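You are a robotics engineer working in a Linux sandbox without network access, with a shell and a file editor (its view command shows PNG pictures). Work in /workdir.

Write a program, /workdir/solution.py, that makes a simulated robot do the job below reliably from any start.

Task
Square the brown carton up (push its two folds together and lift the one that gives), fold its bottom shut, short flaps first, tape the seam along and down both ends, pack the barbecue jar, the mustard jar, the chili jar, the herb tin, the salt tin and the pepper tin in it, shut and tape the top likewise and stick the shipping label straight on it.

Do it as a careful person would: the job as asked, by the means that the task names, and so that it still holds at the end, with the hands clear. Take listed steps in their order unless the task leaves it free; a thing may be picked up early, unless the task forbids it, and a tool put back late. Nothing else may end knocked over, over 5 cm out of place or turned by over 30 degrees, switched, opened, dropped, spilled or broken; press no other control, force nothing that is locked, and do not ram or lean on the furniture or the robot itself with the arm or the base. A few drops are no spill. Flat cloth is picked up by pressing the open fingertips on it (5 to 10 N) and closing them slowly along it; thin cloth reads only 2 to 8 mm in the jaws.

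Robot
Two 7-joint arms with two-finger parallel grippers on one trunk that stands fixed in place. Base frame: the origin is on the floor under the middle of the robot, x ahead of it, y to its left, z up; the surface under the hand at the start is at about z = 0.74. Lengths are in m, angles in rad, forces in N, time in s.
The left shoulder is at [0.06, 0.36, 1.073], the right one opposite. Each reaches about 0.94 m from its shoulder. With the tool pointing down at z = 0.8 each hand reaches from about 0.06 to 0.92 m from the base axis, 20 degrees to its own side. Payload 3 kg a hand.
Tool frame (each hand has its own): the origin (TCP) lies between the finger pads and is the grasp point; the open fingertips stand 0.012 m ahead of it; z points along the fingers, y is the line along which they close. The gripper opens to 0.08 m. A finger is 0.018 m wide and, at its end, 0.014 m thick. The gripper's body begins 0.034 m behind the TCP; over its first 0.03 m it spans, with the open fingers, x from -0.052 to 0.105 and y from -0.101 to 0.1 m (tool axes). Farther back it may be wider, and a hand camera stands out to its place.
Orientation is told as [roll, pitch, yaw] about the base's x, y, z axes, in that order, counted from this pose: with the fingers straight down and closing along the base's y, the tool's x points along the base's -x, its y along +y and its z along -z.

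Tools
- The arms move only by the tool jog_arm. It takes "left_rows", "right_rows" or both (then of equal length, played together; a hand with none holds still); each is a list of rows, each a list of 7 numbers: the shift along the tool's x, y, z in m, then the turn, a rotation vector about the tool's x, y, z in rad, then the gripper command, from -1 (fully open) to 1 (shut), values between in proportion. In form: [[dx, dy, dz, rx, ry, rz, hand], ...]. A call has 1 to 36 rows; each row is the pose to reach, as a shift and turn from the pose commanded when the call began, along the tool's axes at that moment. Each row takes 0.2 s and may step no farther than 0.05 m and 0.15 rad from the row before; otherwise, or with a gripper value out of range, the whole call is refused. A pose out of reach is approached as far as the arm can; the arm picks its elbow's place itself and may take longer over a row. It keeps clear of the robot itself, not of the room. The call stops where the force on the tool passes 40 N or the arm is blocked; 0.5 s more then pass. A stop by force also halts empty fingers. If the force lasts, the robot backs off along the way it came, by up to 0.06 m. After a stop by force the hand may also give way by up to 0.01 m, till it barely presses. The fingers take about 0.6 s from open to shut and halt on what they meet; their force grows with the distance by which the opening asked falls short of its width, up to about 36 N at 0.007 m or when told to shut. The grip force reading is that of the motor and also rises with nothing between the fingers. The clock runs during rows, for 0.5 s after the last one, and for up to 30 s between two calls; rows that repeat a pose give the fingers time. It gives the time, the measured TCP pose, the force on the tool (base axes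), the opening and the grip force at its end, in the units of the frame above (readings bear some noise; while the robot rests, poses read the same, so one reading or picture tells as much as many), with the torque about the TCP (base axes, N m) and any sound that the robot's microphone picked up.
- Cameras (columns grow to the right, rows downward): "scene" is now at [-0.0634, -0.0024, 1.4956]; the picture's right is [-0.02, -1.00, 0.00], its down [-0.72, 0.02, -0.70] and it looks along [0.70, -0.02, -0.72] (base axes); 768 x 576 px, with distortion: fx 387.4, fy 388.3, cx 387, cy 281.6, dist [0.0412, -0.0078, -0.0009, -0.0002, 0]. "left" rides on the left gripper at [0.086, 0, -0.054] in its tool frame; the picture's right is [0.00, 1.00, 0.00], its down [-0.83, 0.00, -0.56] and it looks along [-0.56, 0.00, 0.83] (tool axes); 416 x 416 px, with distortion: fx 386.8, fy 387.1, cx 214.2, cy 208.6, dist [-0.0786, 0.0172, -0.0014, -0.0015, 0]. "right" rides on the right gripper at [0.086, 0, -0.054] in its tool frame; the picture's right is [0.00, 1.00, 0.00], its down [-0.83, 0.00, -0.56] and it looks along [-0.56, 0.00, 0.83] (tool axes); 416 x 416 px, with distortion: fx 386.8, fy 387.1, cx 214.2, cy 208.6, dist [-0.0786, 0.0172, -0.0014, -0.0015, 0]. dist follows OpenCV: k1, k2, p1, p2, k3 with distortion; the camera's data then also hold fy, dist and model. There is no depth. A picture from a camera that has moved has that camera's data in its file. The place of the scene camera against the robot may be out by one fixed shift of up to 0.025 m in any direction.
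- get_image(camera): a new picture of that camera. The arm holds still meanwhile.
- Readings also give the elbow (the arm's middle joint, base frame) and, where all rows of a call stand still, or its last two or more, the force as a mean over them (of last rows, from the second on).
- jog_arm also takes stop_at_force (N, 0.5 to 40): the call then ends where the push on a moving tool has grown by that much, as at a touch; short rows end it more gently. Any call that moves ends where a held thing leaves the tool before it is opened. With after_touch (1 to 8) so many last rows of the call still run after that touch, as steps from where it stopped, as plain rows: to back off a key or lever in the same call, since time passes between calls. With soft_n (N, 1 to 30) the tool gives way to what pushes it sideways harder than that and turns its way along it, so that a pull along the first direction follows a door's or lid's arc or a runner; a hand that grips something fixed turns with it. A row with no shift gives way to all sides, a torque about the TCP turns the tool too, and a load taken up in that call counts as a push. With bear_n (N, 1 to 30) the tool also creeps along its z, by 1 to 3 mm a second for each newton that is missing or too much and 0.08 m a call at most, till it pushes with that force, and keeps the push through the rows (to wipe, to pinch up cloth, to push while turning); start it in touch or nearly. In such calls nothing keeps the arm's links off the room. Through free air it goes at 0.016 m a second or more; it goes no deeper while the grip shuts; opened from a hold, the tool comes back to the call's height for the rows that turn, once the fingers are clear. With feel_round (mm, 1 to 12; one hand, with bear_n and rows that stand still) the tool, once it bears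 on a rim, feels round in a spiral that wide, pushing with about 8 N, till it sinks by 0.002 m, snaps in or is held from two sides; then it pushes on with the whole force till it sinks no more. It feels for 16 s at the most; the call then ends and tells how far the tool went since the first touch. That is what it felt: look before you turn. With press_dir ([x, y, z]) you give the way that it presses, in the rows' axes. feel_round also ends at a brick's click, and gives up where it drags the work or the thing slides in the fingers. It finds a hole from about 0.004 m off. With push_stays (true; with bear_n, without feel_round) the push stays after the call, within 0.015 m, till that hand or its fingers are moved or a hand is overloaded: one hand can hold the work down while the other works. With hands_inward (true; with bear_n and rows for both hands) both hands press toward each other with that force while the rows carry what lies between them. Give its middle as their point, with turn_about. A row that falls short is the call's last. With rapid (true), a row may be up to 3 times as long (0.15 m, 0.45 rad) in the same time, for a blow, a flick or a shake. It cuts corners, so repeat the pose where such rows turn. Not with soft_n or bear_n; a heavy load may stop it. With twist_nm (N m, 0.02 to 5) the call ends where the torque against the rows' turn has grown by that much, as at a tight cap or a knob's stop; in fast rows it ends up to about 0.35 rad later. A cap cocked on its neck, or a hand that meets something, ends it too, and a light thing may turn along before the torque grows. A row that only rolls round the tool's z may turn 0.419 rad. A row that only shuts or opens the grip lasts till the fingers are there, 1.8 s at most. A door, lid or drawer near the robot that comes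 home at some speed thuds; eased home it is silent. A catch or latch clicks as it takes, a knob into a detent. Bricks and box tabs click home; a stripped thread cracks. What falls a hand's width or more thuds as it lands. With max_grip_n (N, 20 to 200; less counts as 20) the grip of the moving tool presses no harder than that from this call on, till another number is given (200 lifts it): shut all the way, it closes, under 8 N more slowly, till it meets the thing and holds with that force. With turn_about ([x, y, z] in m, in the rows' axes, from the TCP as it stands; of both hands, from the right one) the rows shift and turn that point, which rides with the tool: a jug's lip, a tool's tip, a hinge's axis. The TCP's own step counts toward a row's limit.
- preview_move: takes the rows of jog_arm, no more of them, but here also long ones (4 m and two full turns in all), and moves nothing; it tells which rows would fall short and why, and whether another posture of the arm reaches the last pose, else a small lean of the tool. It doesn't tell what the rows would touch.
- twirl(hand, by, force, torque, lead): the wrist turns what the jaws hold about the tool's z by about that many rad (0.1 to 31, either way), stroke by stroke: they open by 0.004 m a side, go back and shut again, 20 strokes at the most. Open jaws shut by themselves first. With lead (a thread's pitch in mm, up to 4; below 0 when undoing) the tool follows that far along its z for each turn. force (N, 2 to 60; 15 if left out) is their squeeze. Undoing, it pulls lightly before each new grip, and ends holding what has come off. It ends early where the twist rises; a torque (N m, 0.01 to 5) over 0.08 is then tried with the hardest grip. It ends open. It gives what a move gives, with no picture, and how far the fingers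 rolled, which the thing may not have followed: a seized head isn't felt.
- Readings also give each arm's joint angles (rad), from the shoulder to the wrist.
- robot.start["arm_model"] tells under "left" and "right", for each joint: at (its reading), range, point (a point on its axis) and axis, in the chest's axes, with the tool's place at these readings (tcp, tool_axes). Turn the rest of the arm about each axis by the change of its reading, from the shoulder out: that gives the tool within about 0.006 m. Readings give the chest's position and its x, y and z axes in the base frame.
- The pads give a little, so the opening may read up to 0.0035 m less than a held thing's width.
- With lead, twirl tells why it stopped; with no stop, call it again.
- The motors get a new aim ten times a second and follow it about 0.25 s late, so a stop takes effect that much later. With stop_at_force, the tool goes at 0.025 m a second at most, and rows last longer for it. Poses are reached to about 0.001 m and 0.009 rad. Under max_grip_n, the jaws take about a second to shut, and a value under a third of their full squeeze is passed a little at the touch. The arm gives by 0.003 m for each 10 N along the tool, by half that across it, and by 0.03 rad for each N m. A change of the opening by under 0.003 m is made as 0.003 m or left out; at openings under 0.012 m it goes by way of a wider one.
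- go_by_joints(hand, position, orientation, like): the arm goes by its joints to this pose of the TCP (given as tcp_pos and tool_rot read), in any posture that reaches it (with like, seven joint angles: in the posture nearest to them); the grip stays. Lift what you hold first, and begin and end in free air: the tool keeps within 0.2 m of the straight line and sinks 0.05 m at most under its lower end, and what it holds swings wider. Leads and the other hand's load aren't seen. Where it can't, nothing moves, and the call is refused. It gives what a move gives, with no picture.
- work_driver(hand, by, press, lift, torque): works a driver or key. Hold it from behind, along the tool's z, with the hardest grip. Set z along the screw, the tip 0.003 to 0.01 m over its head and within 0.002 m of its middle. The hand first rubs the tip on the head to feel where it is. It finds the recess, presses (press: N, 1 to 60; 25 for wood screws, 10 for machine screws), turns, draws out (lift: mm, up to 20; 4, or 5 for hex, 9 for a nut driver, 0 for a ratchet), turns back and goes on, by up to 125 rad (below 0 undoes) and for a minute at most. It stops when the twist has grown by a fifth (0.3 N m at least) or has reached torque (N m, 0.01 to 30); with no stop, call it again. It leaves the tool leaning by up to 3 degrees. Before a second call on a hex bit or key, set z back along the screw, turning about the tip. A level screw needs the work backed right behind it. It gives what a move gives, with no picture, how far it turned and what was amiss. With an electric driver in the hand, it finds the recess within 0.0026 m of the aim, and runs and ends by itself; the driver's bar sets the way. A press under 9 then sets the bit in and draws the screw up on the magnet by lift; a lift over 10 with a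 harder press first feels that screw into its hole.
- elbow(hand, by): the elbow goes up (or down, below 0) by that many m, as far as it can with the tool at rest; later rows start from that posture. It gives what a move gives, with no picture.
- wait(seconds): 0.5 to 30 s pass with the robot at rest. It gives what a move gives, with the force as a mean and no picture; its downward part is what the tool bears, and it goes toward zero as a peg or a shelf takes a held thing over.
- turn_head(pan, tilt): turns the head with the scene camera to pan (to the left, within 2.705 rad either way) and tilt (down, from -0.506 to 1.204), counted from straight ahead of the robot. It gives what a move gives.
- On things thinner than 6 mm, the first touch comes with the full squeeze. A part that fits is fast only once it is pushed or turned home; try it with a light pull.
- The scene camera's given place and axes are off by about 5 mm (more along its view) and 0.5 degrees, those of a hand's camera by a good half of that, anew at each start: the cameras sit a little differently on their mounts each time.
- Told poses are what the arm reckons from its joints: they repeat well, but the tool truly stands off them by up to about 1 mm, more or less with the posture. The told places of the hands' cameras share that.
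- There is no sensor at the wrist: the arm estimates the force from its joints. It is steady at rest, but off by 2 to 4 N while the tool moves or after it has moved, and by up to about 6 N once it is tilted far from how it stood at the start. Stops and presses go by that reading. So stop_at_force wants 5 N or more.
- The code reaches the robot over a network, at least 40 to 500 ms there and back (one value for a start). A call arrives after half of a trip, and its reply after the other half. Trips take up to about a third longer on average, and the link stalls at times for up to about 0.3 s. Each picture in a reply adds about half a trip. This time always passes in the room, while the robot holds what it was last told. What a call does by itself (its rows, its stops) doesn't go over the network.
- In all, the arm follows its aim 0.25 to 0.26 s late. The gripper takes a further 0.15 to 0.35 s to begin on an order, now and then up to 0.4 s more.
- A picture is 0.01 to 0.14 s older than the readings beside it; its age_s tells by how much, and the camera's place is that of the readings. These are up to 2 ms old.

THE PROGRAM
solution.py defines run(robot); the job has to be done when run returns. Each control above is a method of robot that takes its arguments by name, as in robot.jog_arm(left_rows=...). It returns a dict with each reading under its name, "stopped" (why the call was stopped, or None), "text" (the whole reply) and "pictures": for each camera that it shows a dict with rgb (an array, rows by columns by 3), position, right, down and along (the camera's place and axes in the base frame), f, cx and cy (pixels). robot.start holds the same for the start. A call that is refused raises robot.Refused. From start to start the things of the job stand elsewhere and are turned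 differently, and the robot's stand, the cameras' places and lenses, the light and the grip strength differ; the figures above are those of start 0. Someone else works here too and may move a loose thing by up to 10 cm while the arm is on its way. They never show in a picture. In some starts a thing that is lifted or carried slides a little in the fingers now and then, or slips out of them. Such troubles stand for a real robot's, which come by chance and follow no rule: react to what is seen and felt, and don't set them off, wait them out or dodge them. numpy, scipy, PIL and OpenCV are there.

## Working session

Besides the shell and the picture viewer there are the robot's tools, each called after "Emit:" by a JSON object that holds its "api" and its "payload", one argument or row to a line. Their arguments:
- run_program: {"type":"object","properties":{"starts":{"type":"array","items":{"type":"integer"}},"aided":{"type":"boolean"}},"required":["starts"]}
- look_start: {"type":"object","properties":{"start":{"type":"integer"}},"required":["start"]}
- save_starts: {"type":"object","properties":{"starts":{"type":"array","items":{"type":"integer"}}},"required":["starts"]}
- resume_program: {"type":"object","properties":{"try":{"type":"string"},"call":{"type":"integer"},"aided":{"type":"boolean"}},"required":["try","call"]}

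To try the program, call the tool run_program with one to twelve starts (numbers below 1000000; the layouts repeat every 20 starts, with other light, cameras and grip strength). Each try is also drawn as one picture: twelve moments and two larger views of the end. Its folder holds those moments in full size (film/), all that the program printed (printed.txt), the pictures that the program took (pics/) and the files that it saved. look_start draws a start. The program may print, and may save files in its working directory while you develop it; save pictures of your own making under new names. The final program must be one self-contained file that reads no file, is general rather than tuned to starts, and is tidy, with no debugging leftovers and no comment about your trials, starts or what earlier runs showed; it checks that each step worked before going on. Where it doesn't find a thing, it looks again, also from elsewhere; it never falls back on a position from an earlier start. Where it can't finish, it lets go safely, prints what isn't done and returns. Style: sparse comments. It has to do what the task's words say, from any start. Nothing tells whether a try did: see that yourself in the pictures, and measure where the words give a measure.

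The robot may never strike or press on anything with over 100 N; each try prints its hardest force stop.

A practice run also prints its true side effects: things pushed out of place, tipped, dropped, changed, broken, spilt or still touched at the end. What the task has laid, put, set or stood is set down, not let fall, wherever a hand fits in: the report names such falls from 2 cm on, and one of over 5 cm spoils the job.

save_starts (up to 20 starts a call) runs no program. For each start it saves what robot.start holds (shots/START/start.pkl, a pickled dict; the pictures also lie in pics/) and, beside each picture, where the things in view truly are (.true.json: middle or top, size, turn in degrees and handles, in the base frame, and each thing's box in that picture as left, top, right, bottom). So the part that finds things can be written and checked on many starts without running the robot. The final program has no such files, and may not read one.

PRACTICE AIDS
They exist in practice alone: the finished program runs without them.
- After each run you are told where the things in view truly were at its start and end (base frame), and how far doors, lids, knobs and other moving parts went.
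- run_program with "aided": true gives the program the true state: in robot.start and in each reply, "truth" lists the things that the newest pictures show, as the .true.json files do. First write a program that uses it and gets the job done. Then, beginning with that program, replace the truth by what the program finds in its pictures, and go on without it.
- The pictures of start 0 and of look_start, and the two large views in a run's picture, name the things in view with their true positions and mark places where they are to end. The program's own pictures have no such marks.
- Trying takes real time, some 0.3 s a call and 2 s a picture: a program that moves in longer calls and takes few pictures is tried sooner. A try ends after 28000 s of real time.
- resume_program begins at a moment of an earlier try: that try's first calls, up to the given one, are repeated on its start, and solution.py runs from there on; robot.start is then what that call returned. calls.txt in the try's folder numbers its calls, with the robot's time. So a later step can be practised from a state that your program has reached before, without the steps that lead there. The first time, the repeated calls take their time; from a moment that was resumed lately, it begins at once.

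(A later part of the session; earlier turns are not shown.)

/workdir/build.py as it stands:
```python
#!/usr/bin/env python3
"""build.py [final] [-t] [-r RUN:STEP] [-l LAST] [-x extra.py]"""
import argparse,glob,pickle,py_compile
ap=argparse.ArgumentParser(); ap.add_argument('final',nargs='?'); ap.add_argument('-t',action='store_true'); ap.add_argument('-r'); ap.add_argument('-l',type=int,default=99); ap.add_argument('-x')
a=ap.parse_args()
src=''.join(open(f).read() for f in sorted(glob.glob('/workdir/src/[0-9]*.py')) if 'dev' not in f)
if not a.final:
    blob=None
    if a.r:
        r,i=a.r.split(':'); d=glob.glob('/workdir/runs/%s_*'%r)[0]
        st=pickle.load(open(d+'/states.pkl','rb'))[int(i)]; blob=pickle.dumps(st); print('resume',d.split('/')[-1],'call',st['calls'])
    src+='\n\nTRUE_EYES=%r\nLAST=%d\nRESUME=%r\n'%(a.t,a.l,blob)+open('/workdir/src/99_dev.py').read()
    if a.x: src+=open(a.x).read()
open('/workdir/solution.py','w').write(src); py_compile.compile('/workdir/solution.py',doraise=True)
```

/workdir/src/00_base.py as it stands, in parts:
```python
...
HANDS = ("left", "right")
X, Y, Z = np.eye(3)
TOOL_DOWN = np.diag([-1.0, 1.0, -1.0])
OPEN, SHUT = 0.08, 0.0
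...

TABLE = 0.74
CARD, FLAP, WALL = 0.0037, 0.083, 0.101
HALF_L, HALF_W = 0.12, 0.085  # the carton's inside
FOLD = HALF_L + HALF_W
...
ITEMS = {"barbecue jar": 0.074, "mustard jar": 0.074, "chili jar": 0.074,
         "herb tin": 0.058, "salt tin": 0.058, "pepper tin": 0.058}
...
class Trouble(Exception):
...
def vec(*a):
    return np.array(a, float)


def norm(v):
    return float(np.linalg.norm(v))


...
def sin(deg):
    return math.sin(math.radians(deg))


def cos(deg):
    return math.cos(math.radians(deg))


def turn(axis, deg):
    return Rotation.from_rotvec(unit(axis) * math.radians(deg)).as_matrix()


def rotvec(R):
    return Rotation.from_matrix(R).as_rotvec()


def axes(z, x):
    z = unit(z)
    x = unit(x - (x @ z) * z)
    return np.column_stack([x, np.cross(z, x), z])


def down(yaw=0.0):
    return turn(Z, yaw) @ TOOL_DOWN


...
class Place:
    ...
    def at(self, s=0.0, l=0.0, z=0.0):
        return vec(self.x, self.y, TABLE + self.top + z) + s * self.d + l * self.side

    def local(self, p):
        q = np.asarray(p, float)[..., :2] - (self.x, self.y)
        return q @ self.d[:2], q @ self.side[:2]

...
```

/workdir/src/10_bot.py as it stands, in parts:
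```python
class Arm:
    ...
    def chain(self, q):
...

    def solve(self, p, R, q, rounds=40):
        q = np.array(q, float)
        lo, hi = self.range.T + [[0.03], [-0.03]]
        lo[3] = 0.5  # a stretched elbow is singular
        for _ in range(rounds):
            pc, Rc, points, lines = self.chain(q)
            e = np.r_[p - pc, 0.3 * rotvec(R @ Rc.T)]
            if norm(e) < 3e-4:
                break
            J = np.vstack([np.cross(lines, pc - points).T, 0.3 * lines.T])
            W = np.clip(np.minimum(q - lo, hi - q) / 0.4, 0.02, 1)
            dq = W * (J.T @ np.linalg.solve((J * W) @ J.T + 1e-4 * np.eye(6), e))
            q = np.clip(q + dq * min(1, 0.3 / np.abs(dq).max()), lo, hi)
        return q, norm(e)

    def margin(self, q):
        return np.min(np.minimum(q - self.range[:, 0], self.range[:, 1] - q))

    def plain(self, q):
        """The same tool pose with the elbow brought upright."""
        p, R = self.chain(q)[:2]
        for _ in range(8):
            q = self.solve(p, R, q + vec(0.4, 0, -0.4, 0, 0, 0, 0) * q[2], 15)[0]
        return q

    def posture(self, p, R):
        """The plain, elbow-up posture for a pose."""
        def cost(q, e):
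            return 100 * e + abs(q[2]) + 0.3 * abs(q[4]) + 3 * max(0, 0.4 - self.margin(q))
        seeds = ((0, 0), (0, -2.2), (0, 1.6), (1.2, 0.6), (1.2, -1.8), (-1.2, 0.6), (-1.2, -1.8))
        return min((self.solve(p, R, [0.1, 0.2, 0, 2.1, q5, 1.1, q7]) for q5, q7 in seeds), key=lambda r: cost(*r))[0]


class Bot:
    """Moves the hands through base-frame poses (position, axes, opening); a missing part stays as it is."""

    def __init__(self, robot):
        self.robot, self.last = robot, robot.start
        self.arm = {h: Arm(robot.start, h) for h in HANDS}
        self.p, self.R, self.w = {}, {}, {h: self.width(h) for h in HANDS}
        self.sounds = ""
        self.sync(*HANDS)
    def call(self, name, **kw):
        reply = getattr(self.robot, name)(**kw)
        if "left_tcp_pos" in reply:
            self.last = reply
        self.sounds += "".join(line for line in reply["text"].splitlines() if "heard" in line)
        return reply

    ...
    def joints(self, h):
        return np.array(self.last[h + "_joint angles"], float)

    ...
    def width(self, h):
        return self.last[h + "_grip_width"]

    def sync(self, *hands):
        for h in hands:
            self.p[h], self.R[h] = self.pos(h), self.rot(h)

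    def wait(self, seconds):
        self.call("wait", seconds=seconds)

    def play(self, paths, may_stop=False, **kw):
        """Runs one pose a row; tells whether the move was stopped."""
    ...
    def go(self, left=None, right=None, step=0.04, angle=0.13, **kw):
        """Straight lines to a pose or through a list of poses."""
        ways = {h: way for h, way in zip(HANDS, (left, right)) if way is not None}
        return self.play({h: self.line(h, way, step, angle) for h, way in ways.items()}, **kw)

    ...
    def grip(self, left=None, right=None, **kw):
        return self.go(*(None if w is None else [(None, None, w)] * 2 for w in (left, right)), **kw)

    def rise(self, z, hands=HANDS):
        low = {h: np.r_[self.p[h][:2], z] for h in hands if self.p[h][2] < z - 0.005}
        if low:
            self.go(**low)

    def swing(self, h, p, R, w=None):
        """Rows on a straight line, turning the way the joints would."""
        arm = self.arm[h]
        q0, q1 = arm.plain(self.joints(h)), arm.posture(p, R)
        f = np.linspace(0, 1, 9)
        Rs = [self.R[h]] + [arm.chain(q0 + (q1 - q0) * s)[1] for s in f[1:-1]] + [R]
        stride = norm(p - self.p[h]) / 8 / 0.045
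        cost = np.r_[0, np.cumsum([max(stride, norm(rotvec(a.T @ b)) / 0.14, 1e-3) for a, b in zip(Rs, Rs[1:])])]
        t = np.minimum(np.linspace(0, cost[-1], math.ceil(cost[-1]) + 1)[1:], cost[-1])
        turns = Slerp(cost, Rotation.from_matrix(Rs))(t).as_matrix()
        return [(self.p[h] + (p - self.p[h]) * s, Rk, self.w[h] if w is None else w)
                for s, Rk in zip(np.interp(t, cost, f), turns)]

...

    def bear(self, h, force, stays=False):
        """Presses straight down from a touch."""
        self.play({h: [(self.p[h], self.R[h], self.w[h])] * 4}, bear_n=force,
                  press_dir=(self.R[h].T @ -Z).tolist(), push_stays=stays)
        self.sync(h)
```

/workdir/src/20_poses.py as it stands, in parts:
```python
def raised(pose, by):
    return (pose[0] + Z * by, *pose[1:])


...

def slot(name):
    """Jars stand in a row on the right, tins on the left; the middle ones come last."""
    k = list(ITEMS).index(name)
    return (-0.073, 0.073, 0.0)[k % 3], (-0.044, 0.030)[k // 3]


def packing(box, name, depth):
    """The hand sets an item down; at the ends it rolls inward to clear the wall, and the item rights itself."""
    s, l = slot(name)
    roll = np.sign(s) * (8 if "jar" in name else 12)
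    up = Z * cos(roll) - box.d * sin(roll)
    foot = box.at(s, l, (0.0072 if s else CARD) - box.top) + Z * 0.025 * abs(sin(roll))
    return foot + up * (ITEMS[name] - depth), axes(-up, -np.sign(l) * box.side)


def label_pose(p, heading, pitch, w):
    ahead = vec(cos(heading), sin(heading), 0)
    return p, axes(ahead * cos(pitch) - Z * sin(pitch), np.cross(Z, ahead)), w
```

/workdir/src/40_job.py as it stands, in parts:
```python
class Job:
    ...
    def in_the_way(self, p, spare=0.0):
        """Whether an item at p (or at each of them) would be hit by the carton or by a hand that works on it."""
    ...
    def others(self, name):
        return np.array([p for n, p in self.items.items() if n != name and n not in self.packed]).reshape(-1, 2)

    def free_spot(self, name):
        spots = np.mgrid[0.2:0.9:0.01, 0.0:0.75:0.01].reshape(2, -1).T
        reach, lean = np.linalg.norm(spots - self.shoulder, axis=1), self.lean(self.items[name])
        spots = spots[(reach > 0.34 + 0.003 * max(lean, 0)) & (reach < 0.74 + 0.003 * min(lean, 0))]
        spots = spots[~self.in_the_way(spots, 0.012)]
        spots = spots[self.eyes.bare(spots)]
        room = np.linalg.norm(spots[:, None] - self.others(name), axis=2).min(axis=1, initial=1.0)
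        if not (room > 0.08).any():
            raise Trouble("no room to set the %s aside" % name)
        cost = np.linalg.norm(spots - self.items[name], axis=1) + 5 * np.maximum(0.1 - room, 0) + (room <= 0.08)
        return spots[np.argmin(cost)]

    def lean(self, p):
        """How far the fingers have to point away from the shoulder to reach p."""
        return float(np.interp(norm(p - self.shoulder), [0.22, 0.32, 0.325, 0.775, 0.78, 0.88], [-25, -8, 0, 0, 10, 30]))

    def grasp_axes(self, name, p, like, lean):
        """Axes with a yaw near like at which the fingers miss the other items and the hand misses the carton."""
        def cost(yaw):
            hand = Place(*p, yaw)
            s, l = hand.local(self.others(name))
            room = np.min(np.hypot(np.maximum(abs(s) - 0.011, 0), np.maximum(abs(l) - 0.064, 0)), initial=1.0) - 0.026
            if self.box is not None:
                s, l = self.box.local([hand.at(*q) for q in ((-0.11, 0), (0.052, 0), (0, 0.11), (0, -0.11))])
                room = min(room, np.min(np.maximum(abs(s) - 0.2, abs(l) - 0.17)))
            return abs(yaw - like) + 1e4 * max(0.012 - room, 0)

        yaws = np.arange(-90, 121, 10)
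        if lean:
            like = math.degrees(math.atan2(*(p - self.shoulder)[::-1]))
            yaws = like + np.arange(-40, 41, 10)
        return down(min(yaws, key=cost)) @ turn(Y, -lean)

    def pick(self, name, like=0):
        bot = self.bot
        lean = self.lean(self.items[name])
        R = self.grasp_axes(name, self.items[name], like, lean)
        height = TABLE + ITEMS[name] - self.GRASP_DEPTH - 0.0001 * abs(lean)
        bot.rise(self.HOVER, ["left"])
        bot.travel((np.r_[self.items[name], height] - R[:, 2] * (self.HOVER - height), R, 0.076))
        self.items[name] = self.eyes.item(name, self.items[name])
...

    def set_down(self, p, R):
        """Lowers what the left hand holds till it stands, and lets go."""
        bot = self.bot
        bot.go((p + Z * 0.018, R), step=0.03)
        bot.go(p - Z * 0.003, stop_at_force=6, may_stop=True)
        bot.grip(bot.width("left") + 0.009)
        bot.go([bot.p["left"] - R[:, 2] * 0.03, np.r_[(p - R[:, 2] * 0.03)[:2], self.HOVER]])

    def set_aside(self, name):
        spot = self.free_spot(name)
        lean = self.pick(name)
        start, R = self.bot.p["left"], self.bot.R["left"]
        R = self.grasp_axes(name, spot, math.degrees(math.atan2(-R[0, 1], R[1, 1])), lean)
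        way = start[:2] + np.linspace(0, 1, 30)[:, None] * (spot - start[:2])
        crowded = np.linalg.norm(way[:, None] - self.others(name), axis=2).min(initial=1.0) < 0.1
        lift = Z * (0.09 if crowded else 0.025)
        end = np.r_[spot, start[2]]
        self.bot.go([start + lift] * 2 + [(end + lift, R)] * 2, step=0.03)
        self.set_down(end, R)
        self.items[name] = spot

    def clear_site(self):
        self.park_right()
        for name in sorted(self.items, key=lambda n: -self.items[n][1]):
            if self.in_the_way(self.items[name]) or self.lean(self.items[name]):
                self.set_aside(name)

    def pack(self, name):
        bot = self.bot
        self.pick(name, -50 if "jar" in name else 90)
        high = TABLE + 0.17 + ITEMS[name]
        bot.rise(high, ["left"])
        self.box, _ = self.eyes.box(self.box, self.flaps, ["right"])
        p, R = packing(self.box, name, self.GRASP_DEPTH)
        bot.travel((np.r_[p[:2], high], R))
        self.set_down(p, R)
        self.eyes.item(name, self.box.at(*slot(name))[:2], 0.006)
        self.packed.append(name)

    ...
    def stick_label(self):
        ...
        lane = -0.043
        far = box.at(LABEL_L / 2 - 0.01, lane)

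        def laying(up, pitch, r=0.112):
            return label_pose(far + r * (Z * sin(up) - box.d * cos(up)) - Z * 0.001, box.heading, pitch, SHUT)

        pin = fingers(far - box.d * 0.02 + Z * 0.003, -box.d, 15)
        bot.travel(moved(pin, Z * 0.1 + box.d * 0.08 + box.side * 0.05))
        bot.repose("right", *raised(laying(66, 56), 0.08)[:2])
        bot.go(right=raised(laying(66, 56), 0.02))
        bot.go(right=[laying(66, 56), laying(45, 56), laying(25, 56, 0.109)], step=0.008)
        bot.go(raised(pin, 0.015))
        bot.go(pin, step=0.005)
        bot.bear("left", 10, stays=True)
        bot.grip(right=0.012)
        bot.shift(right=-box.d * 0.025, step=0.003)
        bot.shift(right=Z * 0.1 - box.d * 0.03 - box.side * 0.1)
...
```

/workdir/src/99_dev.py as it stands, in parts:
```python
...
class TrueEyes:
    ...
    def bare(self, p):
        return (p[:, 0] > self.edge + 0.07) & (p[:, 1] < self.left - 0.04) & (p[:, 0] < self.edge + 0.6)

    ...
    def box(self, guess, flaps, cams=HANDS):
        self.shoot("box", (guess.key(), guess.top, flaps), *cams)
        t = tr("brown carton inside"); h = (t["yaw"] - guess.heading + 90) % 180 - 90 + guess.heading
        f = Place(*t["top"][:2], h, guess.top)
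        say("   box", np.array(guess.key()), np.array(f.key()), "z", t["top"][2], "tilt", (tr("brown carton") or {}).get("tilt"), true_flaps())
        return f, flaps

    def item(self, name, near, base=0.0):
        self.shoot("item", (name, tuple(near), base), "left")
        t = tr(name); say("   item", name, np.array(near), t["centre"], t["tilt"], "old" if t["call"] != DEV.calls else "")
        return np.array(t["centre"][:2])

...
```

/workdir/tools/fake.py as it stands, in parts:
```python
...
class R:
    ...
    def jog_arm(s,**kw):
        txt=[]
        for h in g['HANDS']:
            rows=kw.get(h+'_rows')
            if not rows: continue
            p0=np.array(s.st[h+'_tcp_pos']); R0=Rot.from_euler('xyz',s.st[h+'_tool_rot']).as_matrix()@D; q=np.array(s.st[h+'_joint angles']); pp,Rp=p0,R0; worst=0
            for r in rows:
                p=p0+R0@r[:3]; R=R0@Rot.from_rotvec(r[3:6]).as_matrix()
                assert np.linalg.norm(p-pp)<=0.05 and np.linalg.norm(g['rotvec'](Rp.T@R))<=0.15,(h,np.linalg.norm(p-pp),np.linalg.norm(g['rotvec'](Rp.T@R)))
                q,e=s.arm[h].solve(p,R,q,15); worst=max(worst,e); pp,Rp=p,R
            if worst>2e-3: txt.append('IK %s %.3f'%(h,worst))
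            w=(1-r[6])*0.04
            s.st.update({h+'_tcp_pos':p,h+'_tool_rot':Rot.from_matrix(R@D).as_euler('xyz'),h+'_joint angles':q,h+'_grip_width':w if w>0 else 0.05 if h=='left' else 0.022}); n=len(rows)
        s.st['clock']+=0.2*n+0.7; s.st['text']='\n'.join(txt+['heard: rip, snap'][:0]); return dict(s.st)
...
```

View /workdir/runs/041_start4/film.png

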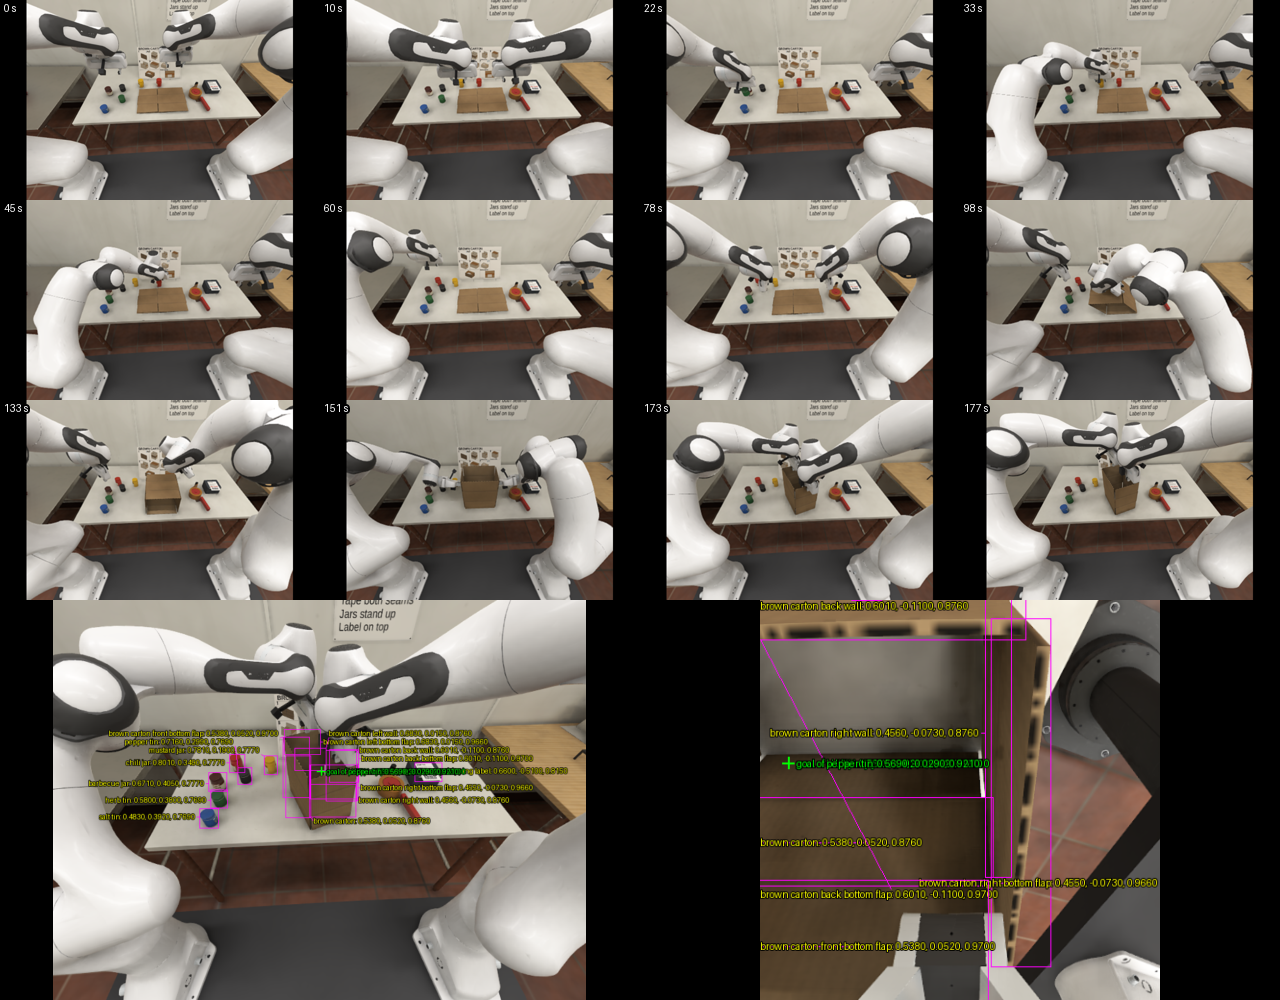

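```bash
cd /workdir; python3 - <<'E'
def sub(f,a,b):
    s=open(f).read(); assert s.count(a)==1,(f,a,s.count(a)); open(f,'w').write(s.replace(a,b))
B='src/10_bot.py'
s=open(B).read()
a=s.index('    def solve('); b=s.index('class Bot')
s=s[:a]+'''    def solve(self, p, R, q, rounds=40):
        """Joints for a pose, near q; the third one, which sets the elbow's place, stays as it is."""
        q = np.array(q, float)
        lo, hi = self.range.T + [[0.03], [-0.03]]
        lo[3] = 0.5  # a stretched elbow is singular
        for _ in range(rounds):
            pc, Rc, points, lines = self.chain(q)
            e = np.r_[p - pc, 0.3 * rotvec(R @ Rc.T)]
            if norm(e) < 3e-4:
                break
            J = np.vstack([np.cross(lines, pc - points).T, 0.3 * lines.T])
            W = np.clip(np.minimum(q - lo, hi - q) / 0.4, 0.02, 1) * (np.arange(7) != 2)
            dq = W * (J.T @ np.linalg.solve((J * W) @ J.T + 1e-4 * np.eye(6), e))
            q = np.clip(q + dq * min(1, 0.3 / max(np.abs(dq).max(), 1e-9)), lo, hi)
        return q, norm(e)

    def margin(self, q):
        return np.min(np.minimum(q - self.range[:, 0], self.range[:, 1] - q))

    def unwind(self, q):
        """Postures of the same tool pose, from q on until the elbow is upright."""
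        p, R = self.chain(q)[:2]
        way = [q]
        for third in np.linspace(q[2], ELBOW, math.ceil(abs(q[2] - ELBOW) / 0.1) + 1)[1:]:
            q, error = self.solve(p, R, q + vec(-1, 0, 1, 0, 0, 0, 0) * (third - q[2]), 15)
            if error > 0.002 or self.margin(q) < min(0.15, self.margin(way[0]) - 0.02):
                break
            way.append(q)
        return way

    def posture(self, p, R):
        def cost(q, e):
            return 100 * e + 0.3 * abs(q[4]) + 3 * max(0, 0.4 - self.margin(q))
        seeds = ((0, 0), (0, -2.2), (0, 1.6), (1.2, 0.6), (1.2, -1.8), (-1.2, 0.6), (-1.2, -1.8), (2.3, -1), (2.3, 1))
        return min((self.solve(p, R, [0.1, 0.2, ELBOW, 2.1, q5, 1.1, q7]) for q5, q7 in seeds), key=lambda r: cost(*r))[0]


'''+s[b:]
a=s.index('    def swing('); b=s.index('    def bear(')
s=s[:a]+'''    def swing(self, h, p, R, w):
        """Rows on a straight line, turning the way the joints would."""
        arm = self.arm[h]
        q0, q1 = arm.unwind(self.joints(h))[-1], arm.posture(p, R)
        f = np.linspace(0, 1, 9)
        Rs = [self.R[h]] + [arm.chain(q0 + (q1 - q0) * s)[1] for s in f[1:-1]] + [R]
        stride = norm(p - self.p[h]) / 8 / 0.045
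        cost = np.r_[0, np.cumsum([max(stride, norm(rotvec(a.T @ b)) / 0.14, 1e-3) for a, b in zip(Rs, Rs[1:])])]
        t = np.minimum(np.linspace(0, cost[-1], math.ceil(cost[-1]) + 1)[1:], cost[-1])
        turns = Slerp(cost, Rotation.from_matrix(Rs))(t).as_matrix()
        return [(self.p[h] + (p - self.p[h]) * s, Rk, w) for s, Rk in zip(np.interp(t, cost, f), turns)]

    def travel(self, left=None, right=None):
        """Through free air to poses that may be turned a long way; the hands keep apart while they turn."""
        goals = {h: (*goal, self.w[h])[:3] for h, goal in zip(HANDS, (left, right)) if goal is not None}

        def spread(p):
            lack = max(0.0, 0.3 - (p["left"][1] - p["right"][1]))
            return {h: p[h] + OUTWARD[h] * lack / len(goals) for h in goals} if lack > 0.01 else None

        start, end = spread(self.p), spread({**self.p, **{h: goal[0] for h, goal in goals.items()}})
        if start:
            self.go(**start)
        self.play({h: self.swing(h, end[h] if end else p, R, w) for h, (p, R, w) in goals.items()})
        for h in goals:
            self.settle(h)
        self.sync(*goals)
        self.go(**goals)

    def by_joints(self, h, p, R, q):
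        self.call("go_by_joints", hand=h, position=p.tolist(), like=q.tolist(),
                  orientation=Rotation.from_matrix(R @ TOOL_DOWN).as_euler("xyz").tolist())
        self.sync(h)

    def settle(self, h):
        """Brings an elbow that has drifted back, in short steps so that the tool stays put."""
        way, p, R = self.arm[h].unwind(self.joints(h)), self.p[h], self.R[h]
        if len(way) > 4:
            for k in np.linspace(0, len(way) - 1, math.ceil((len(way) - 1) / 6) + 1)[1:]:
                self.by_joints(h, p, R, way[round(k)])

    def repose(self, h, p, R):
        self.by_joints(h, p, R, self.arm[h].posture(p, R))

'''+s[b:]
open(B,'w').write(s)
sub('src/00_base.py','''TOOL_DOWN =''','''OUTWARD = {"left": Y, "right": -Y}
ELBOW = 0.2  # third joint of the plain posture
TOOL_DOWN =''')
sub('tools/fake.py','''    def wait(s''','''    def go_by_joints(s,hand,position,orientation,like):
        q0=np.array(s.st[hand+'_joint angles']); q=np.array(like); A=s.arm[hand]; p0=A.chain(q0)[0]; p1=A.chain(q)[0]
        dev=max(np.linalg.norm(A.chain(q0+(q-q0)*f)[0]-(p0+(p1-p0)*f)) for f in (.25,.5,.75))
        s.st.update({hand+'_tcp_pos':np.array(position),hand+'_tool_rot':orientation,hand+'_joint angles':q,'text':'DEV %.3f'%dev}); s.st['clock']+=2; return dict(s.st)
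    def wait(s''')
sub('tools/fake.py','''q,e=s.arm[h].solve(p,R,q,15);''','''q[2]+=0.01; q,e=s.arm[h].solve(p,R,q,15);''')
E
./build.py -t && time python3 tools/fake.py 4 2>&1 | tail -3; grep -c . /tmp/fake/log.txt; grep IK /tmp/fake/log.txt | sed 's/  */ /g'| cut -c1-260 | head -12; grep -o "DEV.*" /tmp/fake/log.txt | sort | tail -4
```

```text
tape [False, False, False] False 62
tape [False, False, False] False 62
END stick the label on
447
 84 184.8 stand_up:643 | l [0.57 0.12 1.141] F[0 0 0] w0.0800 q[-0.9 0. 1.4 1.9 -0. 1.3 0.5] | r [ 0.57 -0.18 1.141] F[0 0 0] w0.0800 q[-1.3 -0.5 1.4 1.9 0.5 1.4 -3.2] >> IK right 0.006
 172 381.8 tape:800>return_gun:742 | r [ 0.391 -0.312 1.17 ] F[0 0 0] w0.0220 q[-1.9 -0.6 1.3 2.3 1.1 2.7 -0.1] >> IK right 0.084
 173 385.1 tape:800>return_gun:742 | r [ 0.534 -0.387 1.03 ] F[0 0 0] w0.0220 q[-1.5 -0.6 1.4 2.3 0.7 1. -0.8] >> IK right 0.036
 196 437.0 open_top:717>find_box:451 | l [0.511 0.124 1.063] F[0 0 0] w0.0800 q[-1. -0.4 1.4 2.2 0.5 1.1 -1.1] | r [ 0.629 -0.184 1.063] F[0 0 0] w0.0800 q[-0.9 0.6 1.4 1.9 -0.6 1.2 -1.2] >> IK left 0.029
 270 565.2 pack:556>pick:521 | l [0.58 0.38 0.793] F[0 0 0] w0.0760 q[-0.3 0.5 0.3 2.3 -0.3 0.4 2. ] >> IK left 0.009
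 271 566.3 pack:556>pick:522 | l [0.58 0.38 0.793] F[0 0 0] w0.0500 q[-0.4 0.5 0.3 2.3 -0.3 0.4 2. ] >> IK left 0.013
 274 578.4 pack:561 | l [0.501 0.018 0.968] F[0 0 0] w0.0500 q[-0.1 0.3 0.8 2.1 -0. 1. -3.6] >> IK left 0.019
 275 579.5 pack:561 | l [ 0.501 -0.024 0.968] F[0 0 0] w0.0500 q[-0.1 0.4 0.8 2. -0.1 1. -3.6] >> IK left 0.004
 282 595.8 pack:556>pick:517 | l [0.483 0.392 0.96 ] F[0 0 0] w0.0760 q[-1.5 -1.1 1.4 2.5 1.1 1.3 0.7] >> IK left 0.002
 414 884.8 stick_label:825 | r [ 0.587 -0.07 0.969] F[0 0 0] w0.0220 q[ 0.2 0.2 0.2 2.4 -0.6 0.1 2. ] >> IK right 0.036
 415 888.3 stick_label:826 | r [ 0.537 -0.089 0.892] F[0 0 0] w0.0220 q[ 0. 0.2 0.4 2.5 -0.6 -0.1 2. ] >> IK right 0.061
 419 893.9 stick_label:830 | r [ 0.537 -0.089 0.892] F[0 0 0] w0.0120 q[-0. 0.2 0.4 2.5 -0.7 -0.1 2. ] >> IK right 0.064
DEV 0.033
DEV 0.042
DEV 0.053
DEV 0.066
real	0m5.067s
user	0m5.124s
sys	0m0.052s
```

```bash
cd /workdir; python3 - <<'E'
def sub(f,a,b):
    s=open(f).read(); assert s.count(a)==1,(f,a,s.count(a)); open(f,'w').write(s.replace(a,b))
B='src/10_bot.py'
sub(B,'def posture(self, p, R):','def posture(self, p, R, elbow=ELBOW):')
sub(B,'[0.1, 0.2, ELBOW, 2.1','[0.1, 0.2, elbow, 2.1')
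sub(B,'''    def repose(self, h, p, R):
        self.by_joints(h, p, R, self.arm[h].posture(p, R))''','''    def repose(self, h, p, R, elbow=ELBOW):
        self.by_joints(h, p, R, self.arm[h].posture(p, R, elbow))''')
P='src/20_poses.py'
s=open(P).read()
a=s.index('def slot('); b=s.index('def label_pose')
s=s[:a]+'''def slot(name):
    """Jars stand in a row on the left, tins on the right; the middle ones come last."""
    k = list(ITEMS).index(name)
    return (-0.073, 0.073, 0.0)[k % 3], (0.044, -0.030)[k // 3]


def packing_lean(name):
    """Over the left row the hand leans so that its camera clears the flap."""
    return -20 if slot(name)[1] > 0 else 0


def packing(box, name, depth):
    """The hand sets an item down; at the ends it rolls inward to clear the wall, and the item rights itself."""
    s, l = slot(name)
    roll = np.sign(s) * (8 if "jar" in name else 12)
    up = Z * cos(roll) - box.d * sin(roll)
    foot = box.at(s, l, (0.0072 if s else CARD) - box.top) + Z * 0.025 * abs(sin(roll))
    return foot + up * (ITEMS[name] - depth), axes(-up, box.side) @ turn(Y, -packing_lean(name))


'''+s[b:]
open(P,'w').write(s)
sub('src/00_base.py','''
TABLE = 0.74
''','''HAND_POINTS = np.array([(x, y * s, z) for s in (1, -1) for x, y, z in (
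    *((x, y, z) for x in (-0.01, 0.01) for y, z in ((0.038, 0.011), (0.052, 0.011), (0.064, -0.018))),
    *((x, y, -0.035) for x in (-0.025, 0.025) for y in (0.04, 0.07, 0.1)),
    (-0.052, 0.016, -0.045), (0.074, 0.02, -0.05), (0.108, 0.02, -0.05))])

TABLE = 0.74
''')
J='src/40_job.py'
s=open(J).read()
a=s.index('    def free_spot('); b=s.index('    def set_down')
s=s[:a]+'''    def free_spot(self, name):
        spots = np.mgrid[0.2:0.9:0.01, 0.0:0.75:0.01].reshape(2, -1).T
        reach = np.linalg.norm(spots - self.shoulder, axis=1)
        spots = spots[(reach > 0.35) & (reach < 0.74) & ~self.in_the_way(spots, 0.012)]
        spots = spots[self.eyes.bare(spots)]
        room = np.linalg.norm(spots[:, None] - self.others(name), axis=2).min(axis=1, initial=1.0)
        if not (room > 0.08).any():
            raise Trouble("no room to set the %s aside" % name)
        cost = np.linalg.norm(spots - self.items[name], axis=1) + 5 * np.maximum(0.1 - room, 0) + (room <= 0.08)
        return spots[np.argmin(cost)]

    def grasp_point(self, name, p):
        return np.r_[p, TABLE + ITEMS[name] - self.GRASP_DEPTH]

    def grasp(self, name, p, leans, like=-50):
        """The yaw and lean at which the arm reaches an item at p with room for the hand, and how much room is lacking."""
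        rest = [(q, TABLE + ITEMS[n]) for n, q in self.items.items() if n != name and n not in self.packed]
        bearing = math.degrees(math.atan2(*(p - self.shoulder)[::-1]))

        def lack(yaw, lean):
            R = down(yaw) @ turn(Y, -lean)
            points = self.grasp_point(name, p) + HAND_POINTS @ R.T
            gaps = [np.hypot(np.maximum(np.linalg.norm(points[:, :2] - q, axis=1) - 0.026, 0),
                             np.maximum(points[:, 2] - top, 0)).min() for q, top in rest]
            if self.box is not None:
                s, l = self.box.local(points)
                gaps.append(np.maximum(abs(s) - 0.2, abs(l) - 0.165).min())
            reach = norm(p - 0.21 * R[:2, 2] - self.shoulder)
            return max(0.008 - min(gaps, default=1), 0) + max(0.325 - reach, reach - 0.78, 0)

        options = [(lack(yaw, lean), yaw, lean) for yaw in bearing + np.arange(-170, 81, 10) for lean in leans]
        return min(options, key=lambda o: 2e4 * o[0] + abs(o[1] - like) + 5 * abs(o[2]))

    def pick(self, name, leans):
        bot = self.bot
        _, yaw, lean = self.grasp(name, self.items[name], leans)
        R, p = down(yaw) @ turn(Y, -lean), self.grasp_point(name, self.items[name])
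        bot.rise(self.HOVER, ["left"])
        bot.travel((np.r_[p[:2], self.HOVER], R, 0.076))
        self.items[name] = self.eyes.item(name, self.items[name])
        p = self.grasp_point(name, self.items[name])
        bot.go(p + Z * 0.03)
        bot.go(p, stop_at_force=10)
        bot.grip(SHUT)
        if not 0.04 < bot.width("left") < 0.06:
            raise Trouble("missed the " + name)
        return yaw, lean

'''+s[b:]
open(J,'w').write(s)
sub(J,'''        lean = self.pick(name)
        start, R = self.bot.p["left"], self.bot.R["left"]
        R = self.grasp_axes(name, spot, math.degrees(math.atan2(-R[0, 1], R[1, 1])), lean)
''','''        yaw, lean = self.pick(name, range(-25, 26, 5))
        start = self.bot.p["left"]
        R = down(self.grasp(name, spot, [lean], yaw)[1]) @ turn(Y, -lean)
''')
sub(J,'''            if self.in_the_way(self.items[name]) or self.lean(self.items[name]):''','''            if self.in_the_way(self.items[name]) or self.awkward(name):''')
sub(J,'''    def clear_site(self):''','''    def awkward(self, name):
        return self.grasp(name, self.items[name], [packing_lean(name)])[0] > 0.004

    def clear_site(self):''')
sub(J,'''        self.pick(name, -50 if "jar" in name else 90)
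''','''        if self.awkward(name):
            self.set_aside(name)
        self.pick(name, [packing_lean(name)])
''')
sub(J,'''        bot.go([bot.p["left"] - R[:, 2] * 0.03, np.r_[(p - R[:, 2] * 0.03)[:2], self.HOVER]])''','''        bot.go([bot.p["left"] + Z * 0.02 - R[:, 1] * R[2, 1] * 0.02, np.r_[p[:2] - R[:2, 2] * 0.03, self.HOVER]])''')
sub(J,'''raised(laying(66, 56), 0.08)[:2])''','''raised(laying(66, 56), 0.08)[:2], -0.3)''')
sub('tools/fake.py','q[2]+=0.01; ','')
E
./build.py -t && for s in 4 11; do python3 tools/fake.py $s 2>&1 | tail -1; grep IK /tmp/fake/log.txt | sed 's/  */ /g'| cut -c1-260 | head -8; grep -o "DEV.*" /tmp/fake/log.txt | sort | tail -2; done
```

```text
END stick the label on
 343 708.5 stick_label:838 | r [ 0.587 -0.07 0.969] F[0 0 0] w0.0220 q[ 0.8 0.2 -0.3 2.4 -0.4 0. 2. ] >> IK right 0.004
 344 712.0 stick_label:839 | r [ 0.537 -0.089 0.892] F[0 0 0] w0.0220 q[ 0.9 0.3 -0.3 2.5 0.2 -0.3 1.6] >> IK right 0.012
 350 721.6 stick_label:845 | r [ 0.522 -0.202 0.992] F[0 0 0] w0.0120 q[ 0.6 -0.2 -0.3 2.8 -0.2 -0. 1.7] >> IK right 0.006
DEV 0.009
DEV 0.066
END stick the label on
 193 409.1 flip:672>turn_over:640>carry:626 | l [0.404 0.056 0.942] F[0 0 0] w0.0700 q[ 0.7 -0.1 -0. 2.8 2.8 1. -0.2] | r [ 0.514 -0.097 0.942] F[0 0 0] w0.0700 q[0.1 0.5 0.1 2. 1.1 1.6 0.3] >> IK left 0.030
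 301 579.7 shut_top:738>shut:719>fold_short:694 | l [0.637 0.13 0.921] F[0 0 0] w0.0500 q[ 0.4 0.4 -0. 1.9 0. 0.8 -2.1] | r [ 0.283 -0.17 0.921] F[0 0 0] w0.0220 q[ 0.6 -0.5 0.1 3. 0.1 0.6 0. ] >> IK right 0.018
 303 581.9 shut_top:738>shut:719>fold_short:695 | l [0.637 0.107 0.871] F[0 0 0] w0.0500 q[ 0.4 0.5 -0. 1.9 0. 0.7 -2.1] | r [ 0.283 -0.147 0.871] F[0 0 0] w0.0220 q[ 0.7 -0.3 0.1 3. 0.1 0.4 0.1] >> IK right 0.002
 390 775.2 stick_label:845 | r [ 0.457 -0.198 0.992] F[0 0 0] w0.0120 q[ 0.4 -0.2 -0.3 2.9 -0.9 -0.2 2. ] >> IK right 0.031
 391 776.7 stick_label:846>park_right:855 | r [ 0.457 -0.338 0.992] F[0 0 0] w0.0120 q[-0.1 -0.1 -0.3 2.7 -1.8 -0.5 2. ] >> IK right 0.119
 392 780.8 stick_label:846>park_right:855 | r [ 0.35 -0.45 1.1 ] F[0 0 0] w0.0120 q[ 0.1 -0.9 -0.3 2.7 -0.2 1.3 -0.1] >> IK right 0.085
DEV 0.009
DEV 0.096
```

Emit:
{"api": "run_program", "payload": {
  "starts": [4,11,0],
  "aided": true
}}

```text
start 4: the program ran to its end; ended at 345 s after 169 calls; force stops 1, the hardest at 45 N; side effects: mo carton front bottom is still touched; mo gun is still touched; picture: runs/042_start4/film.png
truly, at the start (base frame, m): brown carton middle [0.585, 0.035, 0.742], turned -90.0 degrees; barbecue jar middle [0.671, 0.405, 0.777], turned -100.0 degrees; brown carton inside top [0.54, 0.035, 0.828], turned -90.0 degrees; mustard jar middle [0.768, 0.135, 0.777], turned 111.0 degrees; chili jar middle [0.772, -0.035, 0.777], turned 102.0 degrees; herb tin middle [0.582, 0.281, 0.769], turned 166.0 degrees; salt tin middle [0.483, 0.392, 0.769], turned 5.0 degrees; pepper tin middle [0.716, 0.299, 0.769], turned 125.0 degrees; shipping label middle [0.66, -0.51, 0.815], turned -90.0 degrees; brown carton back wall middle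 [0.585, -0.135, 0.752], turned to 178.0 degrees (shut 90.0, open 0.0); brown carton back bottom flap middle [0.491, -0.135, 0.752], turned to 0.0 degrees (shut 90.0, open 0.0); brown carton back top flap middle [0.679, -0.135, 0.752], turned to 0.0 degrees (shut 90.0, open 0.0); brown carton right bottom flap middle [0.495, -0.17, 0.745], turned to -0.0 degrees (shut 90.0, open 0.0); red tape gun middle [0.584, -0.361, 0.769], turned 10.0 degrees; brown carton left wall middle [0.585, 0.07, 0.749], turned to 2.0 degrees (shut 90.0, open 0.0); brown carton front bottom flap middle [0.491, 0.035, 0.742], turned to 0.0 degrees (shut 90.0, open 0.0)
truly, at the end (base frame, m): brown carton middle [0.499, 0.068, 0.912], turned 172.0 degrees; barbecue jar middle [0.671, 0.405, 0.777], turned -100.0 degrees; brown carton inside top [0.485, -0.027, 0.932], turned 172.0 degrees; mustard jar middle [0.78, 0.19, 0.777], turned 116.0 degrees; chili jar middle [0.801, 0.349, 0.777], turned 101.0 degrees; herb tin middle [0.58, 0.379, 0.769], turned 167.0 degrees; salt tin middle [0.483, 0.392, 0.769], turned 5.0 degrees; pepper tin middle [0.716, 0.299, 0.769], turned 125.0 degrees; shipping label middle [0.66, -0.51, 0.815], turned -90.0 degrees; brown carton left bottom flap middle [0.561, -0.038, 0.935], turned to 88.8 degrees (shut 90.0, open 0.0); red tape gun middle [0.404, -0.094, 1.068], turned 26.0 degrees; brown carton left wall middle [0.605, -0.033, 0.889], turned to 88.7 degrees (shut 90.0, open 0.0); brown carton front bottom flap middle [0.491, 0.013, 0.97], turned to 62.8 degrees (shut 90.0, open 0.0); brown carton left top flap middle [0.608, -0.01, 0.802], turned to 0.5 degrees (shut 90.0, open 0.0); brown carton back bottom flap middle [0.471, -0.097, 0.956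], turned to 34.0 degrees (shut 90.0, open 0.0); brown carton right bottom flap middle [0.405, -0.017, 0.936], turned to 87.5 degrees (shut 90.0, open 0.0)
truly, parts that move: brown carton back wall turns from 90 (shut) to 0 (open) degrees: 178 at the start, 47.8 to 178 on the way, 90.1 at the end; brown carton back bottom flap turns from 90 (shut) to 0 (open) degrees: 0 at the start, -108.8 to 84.2 on the way, 34 at the end; brown carton back top flap turns from 90 (shut) to 0 (open) degrees: 0 at the start, 0 to 1.1 on the way, 1.1 at the end; brown carton right bottom flap turns from 90 (shut) to 0 (open) degrees: -0 at the start, -0.2 to 107.8 on the way, 87.5 at the end; brown carton left wall turns from 90 (shut) to 0 (open) degrees: 2 at the start, 2 to 132.2 on the way, 88.7 at the end; brown carton front bottom flap turns from 90 (shut) to 0 (open) degrees: 0 at the start, -109.8 to 86.6 on the way, 62.8 at the end; brown carton right wall turns from 90 (shut) to 0 (open) degrees: 2 at the start, 2 to 90 on the way, 89.9 at the end; brown carton right top flap turns from 90 (shut) to 0 (open) degrees: -0 at the start, -0 to -0 on the way, 0 at the end
FAILED in tape the bottom Trouble('a move fell short (stopped in row 3 (left hand): the force on the tool passed its limit at 45 N (the readings are from after the stop); the commanded pose is now the measured one)')

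start 11: the program ran to its end; ended at 134 s after 74 calls; force stops 1, the hardest at 41 N; side effects: mo carton is still touched; mo carton back is still touched; mo carton left is still touched; picture: runs/042_start11/film.png
truly, at the start (base frame, m): barbecue jar middle [0.346, 0.262, 0.777], turned 147.0 degrees; brown carton inside top [0.375, -0.048, 0.828], turned -75.0 degrees; mustard jar middle [0.427, 0.173, 0.777], turned 6.0 degrees; chili jar middle [0.569, 0.246, 0.777], turned 2.0 degrees; herb tin middle [0.301, 0.145, 0.769], turned 83.0 degrees; salt tin middle [0.552, 0.141, 0.769], turned -26.0 degrees; pepper tin middle [0.481, 0.309, 0.769], turned 132.0 degrees; shipping label middle [0.437, -0.573, 0.815], turned -99.0 degrees; brown carton back top flap middle [0.551, -0.178, 0.752], turned to 0.0 degrees (shut 90.0, open 0.0); brown carton back wall middle [0.461, -0.202, 0.752], turned to 178.0 degrees (shut 90.0, open 0.0); brown carton back bottom flap middle [0.37, -0.225, 0.752], turned to 0.0 degrees (shut 90.0, open 0.0); leaflet middle [0.781, -0.097, 0.873], turned -81.0 degrees; brown carton front top flap middle [0.509, -0.014, 0.742], turned to 0.0 degrees (shut 90.0, open 0.0); brown carton left top flap middle [0.496, 0.019, 0.749], turned to 0.0 degrees (shut 90.0, open 0.0); brown carton left wall middle [0.409, -0.003, 0.749], turned to 2.0 degrees (shut 90.0, open 0.0); brown carton front bottom flap middle [0.327, -0.061, 0.742], turned to 0.0 degrees (shut 90.0, open 0.0)
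truly, at the end (base frame, m): brown carton middle [0.458, -0.009, 0.742], turned -90.0 degrees; barbecue jar middle [0.346, 0.262, 0.777], turned 147.0 degrees; brown carton inside top [0.413, -0.009, 0.828], turned -90.0 degrees; mustard jar middle [0.41, 0.38, 0.777], turned 5.0 degrees; herb tin middle [0.51, 0.409, 0.769], turned 81.0 degrees; pepper tin middle [0.481, 0.309, 0.769], turned 132.0 degrees; shipping label middle [0.437, -0.573, 0.815], turned -99.0 degrees; brown carton left wall middle [0.458, 0.026, 0.749], turned to 2.0 degrees (shut 90.0, open 0.0); brown carton right wall middle [0.457, -0.214, 0.745], turned to 2.0 degrees (shut 90.0, open 0.0); brown carton back wall middle [0.457, -0.179, 0.752], turned to 178.0 degrees (shut 90.0, open 0.0); brown carton right top flap middle [0.547, -0.214, 0.745], turned to -0.0 degrees (shut 90.0, open 0.0); brown carton left top flap middle [0.548, 0.026, 0.749], turned to 0.0 degrees (shut 90.0, open 0.0); brown carton left bottom flap middle [0.368, 0.026, 0.749], turned to 0.0 degrees (shut 90.0, open 0.0); brown carton right bottom flap middle [0.367, -0.214, 0.745], turned to -0.0 degrees (shut 90.0, open 0.0); brown carton back top flap middle [0.551, -0.179, 0.752], turned to 0.0 degrees (shut 90.0, open 0.0); brown carton front top flap middle [0.551, -0.009, 0.742], turned to 0.0 degrees (shut 90.0, open 0.0)
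truly, parts that move: brown carton back top flap turns from 90 (shut) to 0 (open) degrees: 0 at the start, 0 to 0 on the way, 0 at the end; brown carton back wall turns from 90 (shut) to 0 (open) degrees: 178 at the start, 178 to 178 on the way, 178 at the end; brown carton back bottom flap turns from 90 (shut) to 0 (open) degrees: 0 at the start, 0 to 0 on the way, 0 at the end; brown carton front top flap turns from 90 (shut) to 0 (open) degrees: 0 at the start, 0 to 0 on the way, 0 at the end; brown carton left top flap turns from 90 (shut) to 0 (open) degrees: 0 at the start, 0 to 0 on the way, 0 at the end; brown carton left wall turns from 90 (shut) to 0 (open) degrees: 2 at the start, 2 to 2 on the way, 2 at the end; brown carton front bottom flap turns from 90 (shut) to 0 (open) degrees: 0 at the start, 0 to 0.1 on the way, 0.1 at the end; brown carton left bottom flap turns from 90 (shut) to 0 (open) degrees: 0 at the start, 0 to 0 on the way, 0 at the end
FAILED in square the carton up Trouble('a move fell short (stopped in row 9 (left hand): the force on the tool passed its limit at 41 N (the readings are from after the stop); the commanded pose is now the measured one)')

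start 0: the program ran to its end; ended at 419 s after 197 calls; force stops 1, the hardest at 40 N; side effects: mo carton back is still touched; picture: runs/042_start0/film.png
truly, at the start (base frame, m): brown carton middle [0.512, 0.084, 0.742], turned -61.0 degrees; barbecue jar middle [0.465, 0.264, 0.777], turned 22.0 degrees; brown carton inside top [0.473, 0.062, 0.828], turned -61.0 degrees; mustard jar middle [0.435, 0.365, 0.777], turned 168.0 degrees; chili jar middle [0.551, 0.35, 0.777], turned -133.0 degrees; herb tin middle [0.716, 0.383, 0.769], turned 56.0 degrees; salt tin middle [0.562, 0.464, 0.769], turned 70.0 degrees; pepper tin middle [0.732, 0.114, 0.769], turned 121.0 degrees; shipping label middle [0.65, -0.486, 0.815], turned -91.0 degrees; brown carton back bottom flap middle [0.511, -0.11, 0.752], turned to 0.0 degrees (shut 90.0, open 0.0); brown carton left wall middle [0.496, 0.115, 0.749], turned to 2.0 degrees (shut 90.0, open 0.0); brown carton back wall middle [0.594, -0.065, 0.752], turned to 178.0 degrees (shut 90.0, open 0.0); brown carton left top flap middle [0.575, 0.158, 0.749], turned to 0.0 degrees (shut 90.0, open 0.0); brown carton left bottom flap middle [0.417, 0.072, 0.749], turned to 0.0 degrees (shut 90.0, open 0.0); red tape gun middle [0.575, -0.31, 0.769], turned 0.0 degrees; brown carton back top flap middle [0.676, -0.021, 0.752], turned to 0.0 degrees (shut 90.0, open 0.0)
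truly, at the end (base frame, m): brown carton middle [0.279, -0.022, 0.87], turned 90.0 degrees; barbecue jar middle [0.73, 0.28, 0.777], turned 18.0 degrees; brown carton inside top [0.185, -0.022, 0.842], turned 90.0 degrees; mustard jar middle [0.435, 0.365, 0.777], turned 168.0 degrees; chili jar middle [0.46, 0.471, 0.777], turned -137.0 degrees; herb tin middle [0.716, 0.383, 0.769], turned 56.0 degrees; salt tin middle [0.562, 0.464, 0.769], turned 70.0 degrees; pepper tin middle [0.78, 0.201, 0.769], turned 118.0 degrees; shipping label middle [0.65, -0.486, 0.815], turned -91.0 degrees; brown carton front bottom flap middle [0.201, -0.022, 0.914], turned to 35.5 degrees (shut 90.0, open 0.0); brown carton right bottom flap middle [0.181, 0.057, 0.845], turned to 85.9 degrees (shut 90.0, open 0.0); brown carton left bottom flap middle [0.181, -0.1, 0.845], turned to 85.9 degrees (shut 90.0, open 0.0); brown carton front top flap middle [0.344, -0.022, 0.802], turned to -0.6 degrees (shut 90.0, open 0.0); brown carton right wall middle [0.216, 0.1, 0.809], turned to 89.9 degrees (shut 90.0, open 0.0); brown carton back bottom flap middle [0.112, -0.022, 0.829], turned to 35.5 degrees (shut 90.0, open 0.0); brown carton left wall middle [0.216, -0.143, 0.809], turned to 89.9 degrees (shut 90.0, open 0.0)
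truly, parts that move: brown carton back bottom flap turns from 90 (shut) to 0 (open) degrees: 0 at the start, -109.6 to 83.7 on the way, 35.5 at the end; brown carton left wall turns from 90 (shut) to 0 (open) degrees: 2 at the start, 2 to 132.9 on the way, 89.9 at the end; brown carton back wall turns from 90 (shut) to 0 (open) degrees: 178 at the start, 47.1 to 178 on the way, 90.1 at the end; brown carton left top flap turns from 90 (shut) to 0 (open) degrees: 0 at the start, 0 to 0.5 on the way, 0.5 at the end; brown carton left bottom flap turns from 90 (shut) to 0 (open) degrees: 0 at the start, 0 to 109.4 on the way, 85.9 at the end; brown carton back top flap turns from 90 (shut) to 0 (open) degrees: 0 at the start, 0 to 1.2 on the way, 1.2 at the end; brown carton front bottom flap turns from 90 (shut) to 0 (open) degrees: 0 at the start, -111.2 to 85.9 on the way, 35.5 at the end; brown carton right bottom flap turns from 90 (shut) to 0 (open) degrees: -0 at the start, -0.3 to 108.9 on the way, 85.9 at the end
tape [False, False, False] False 62
FAILED in turn the carton upright Trouble('a move fell short (out of reach)')
```

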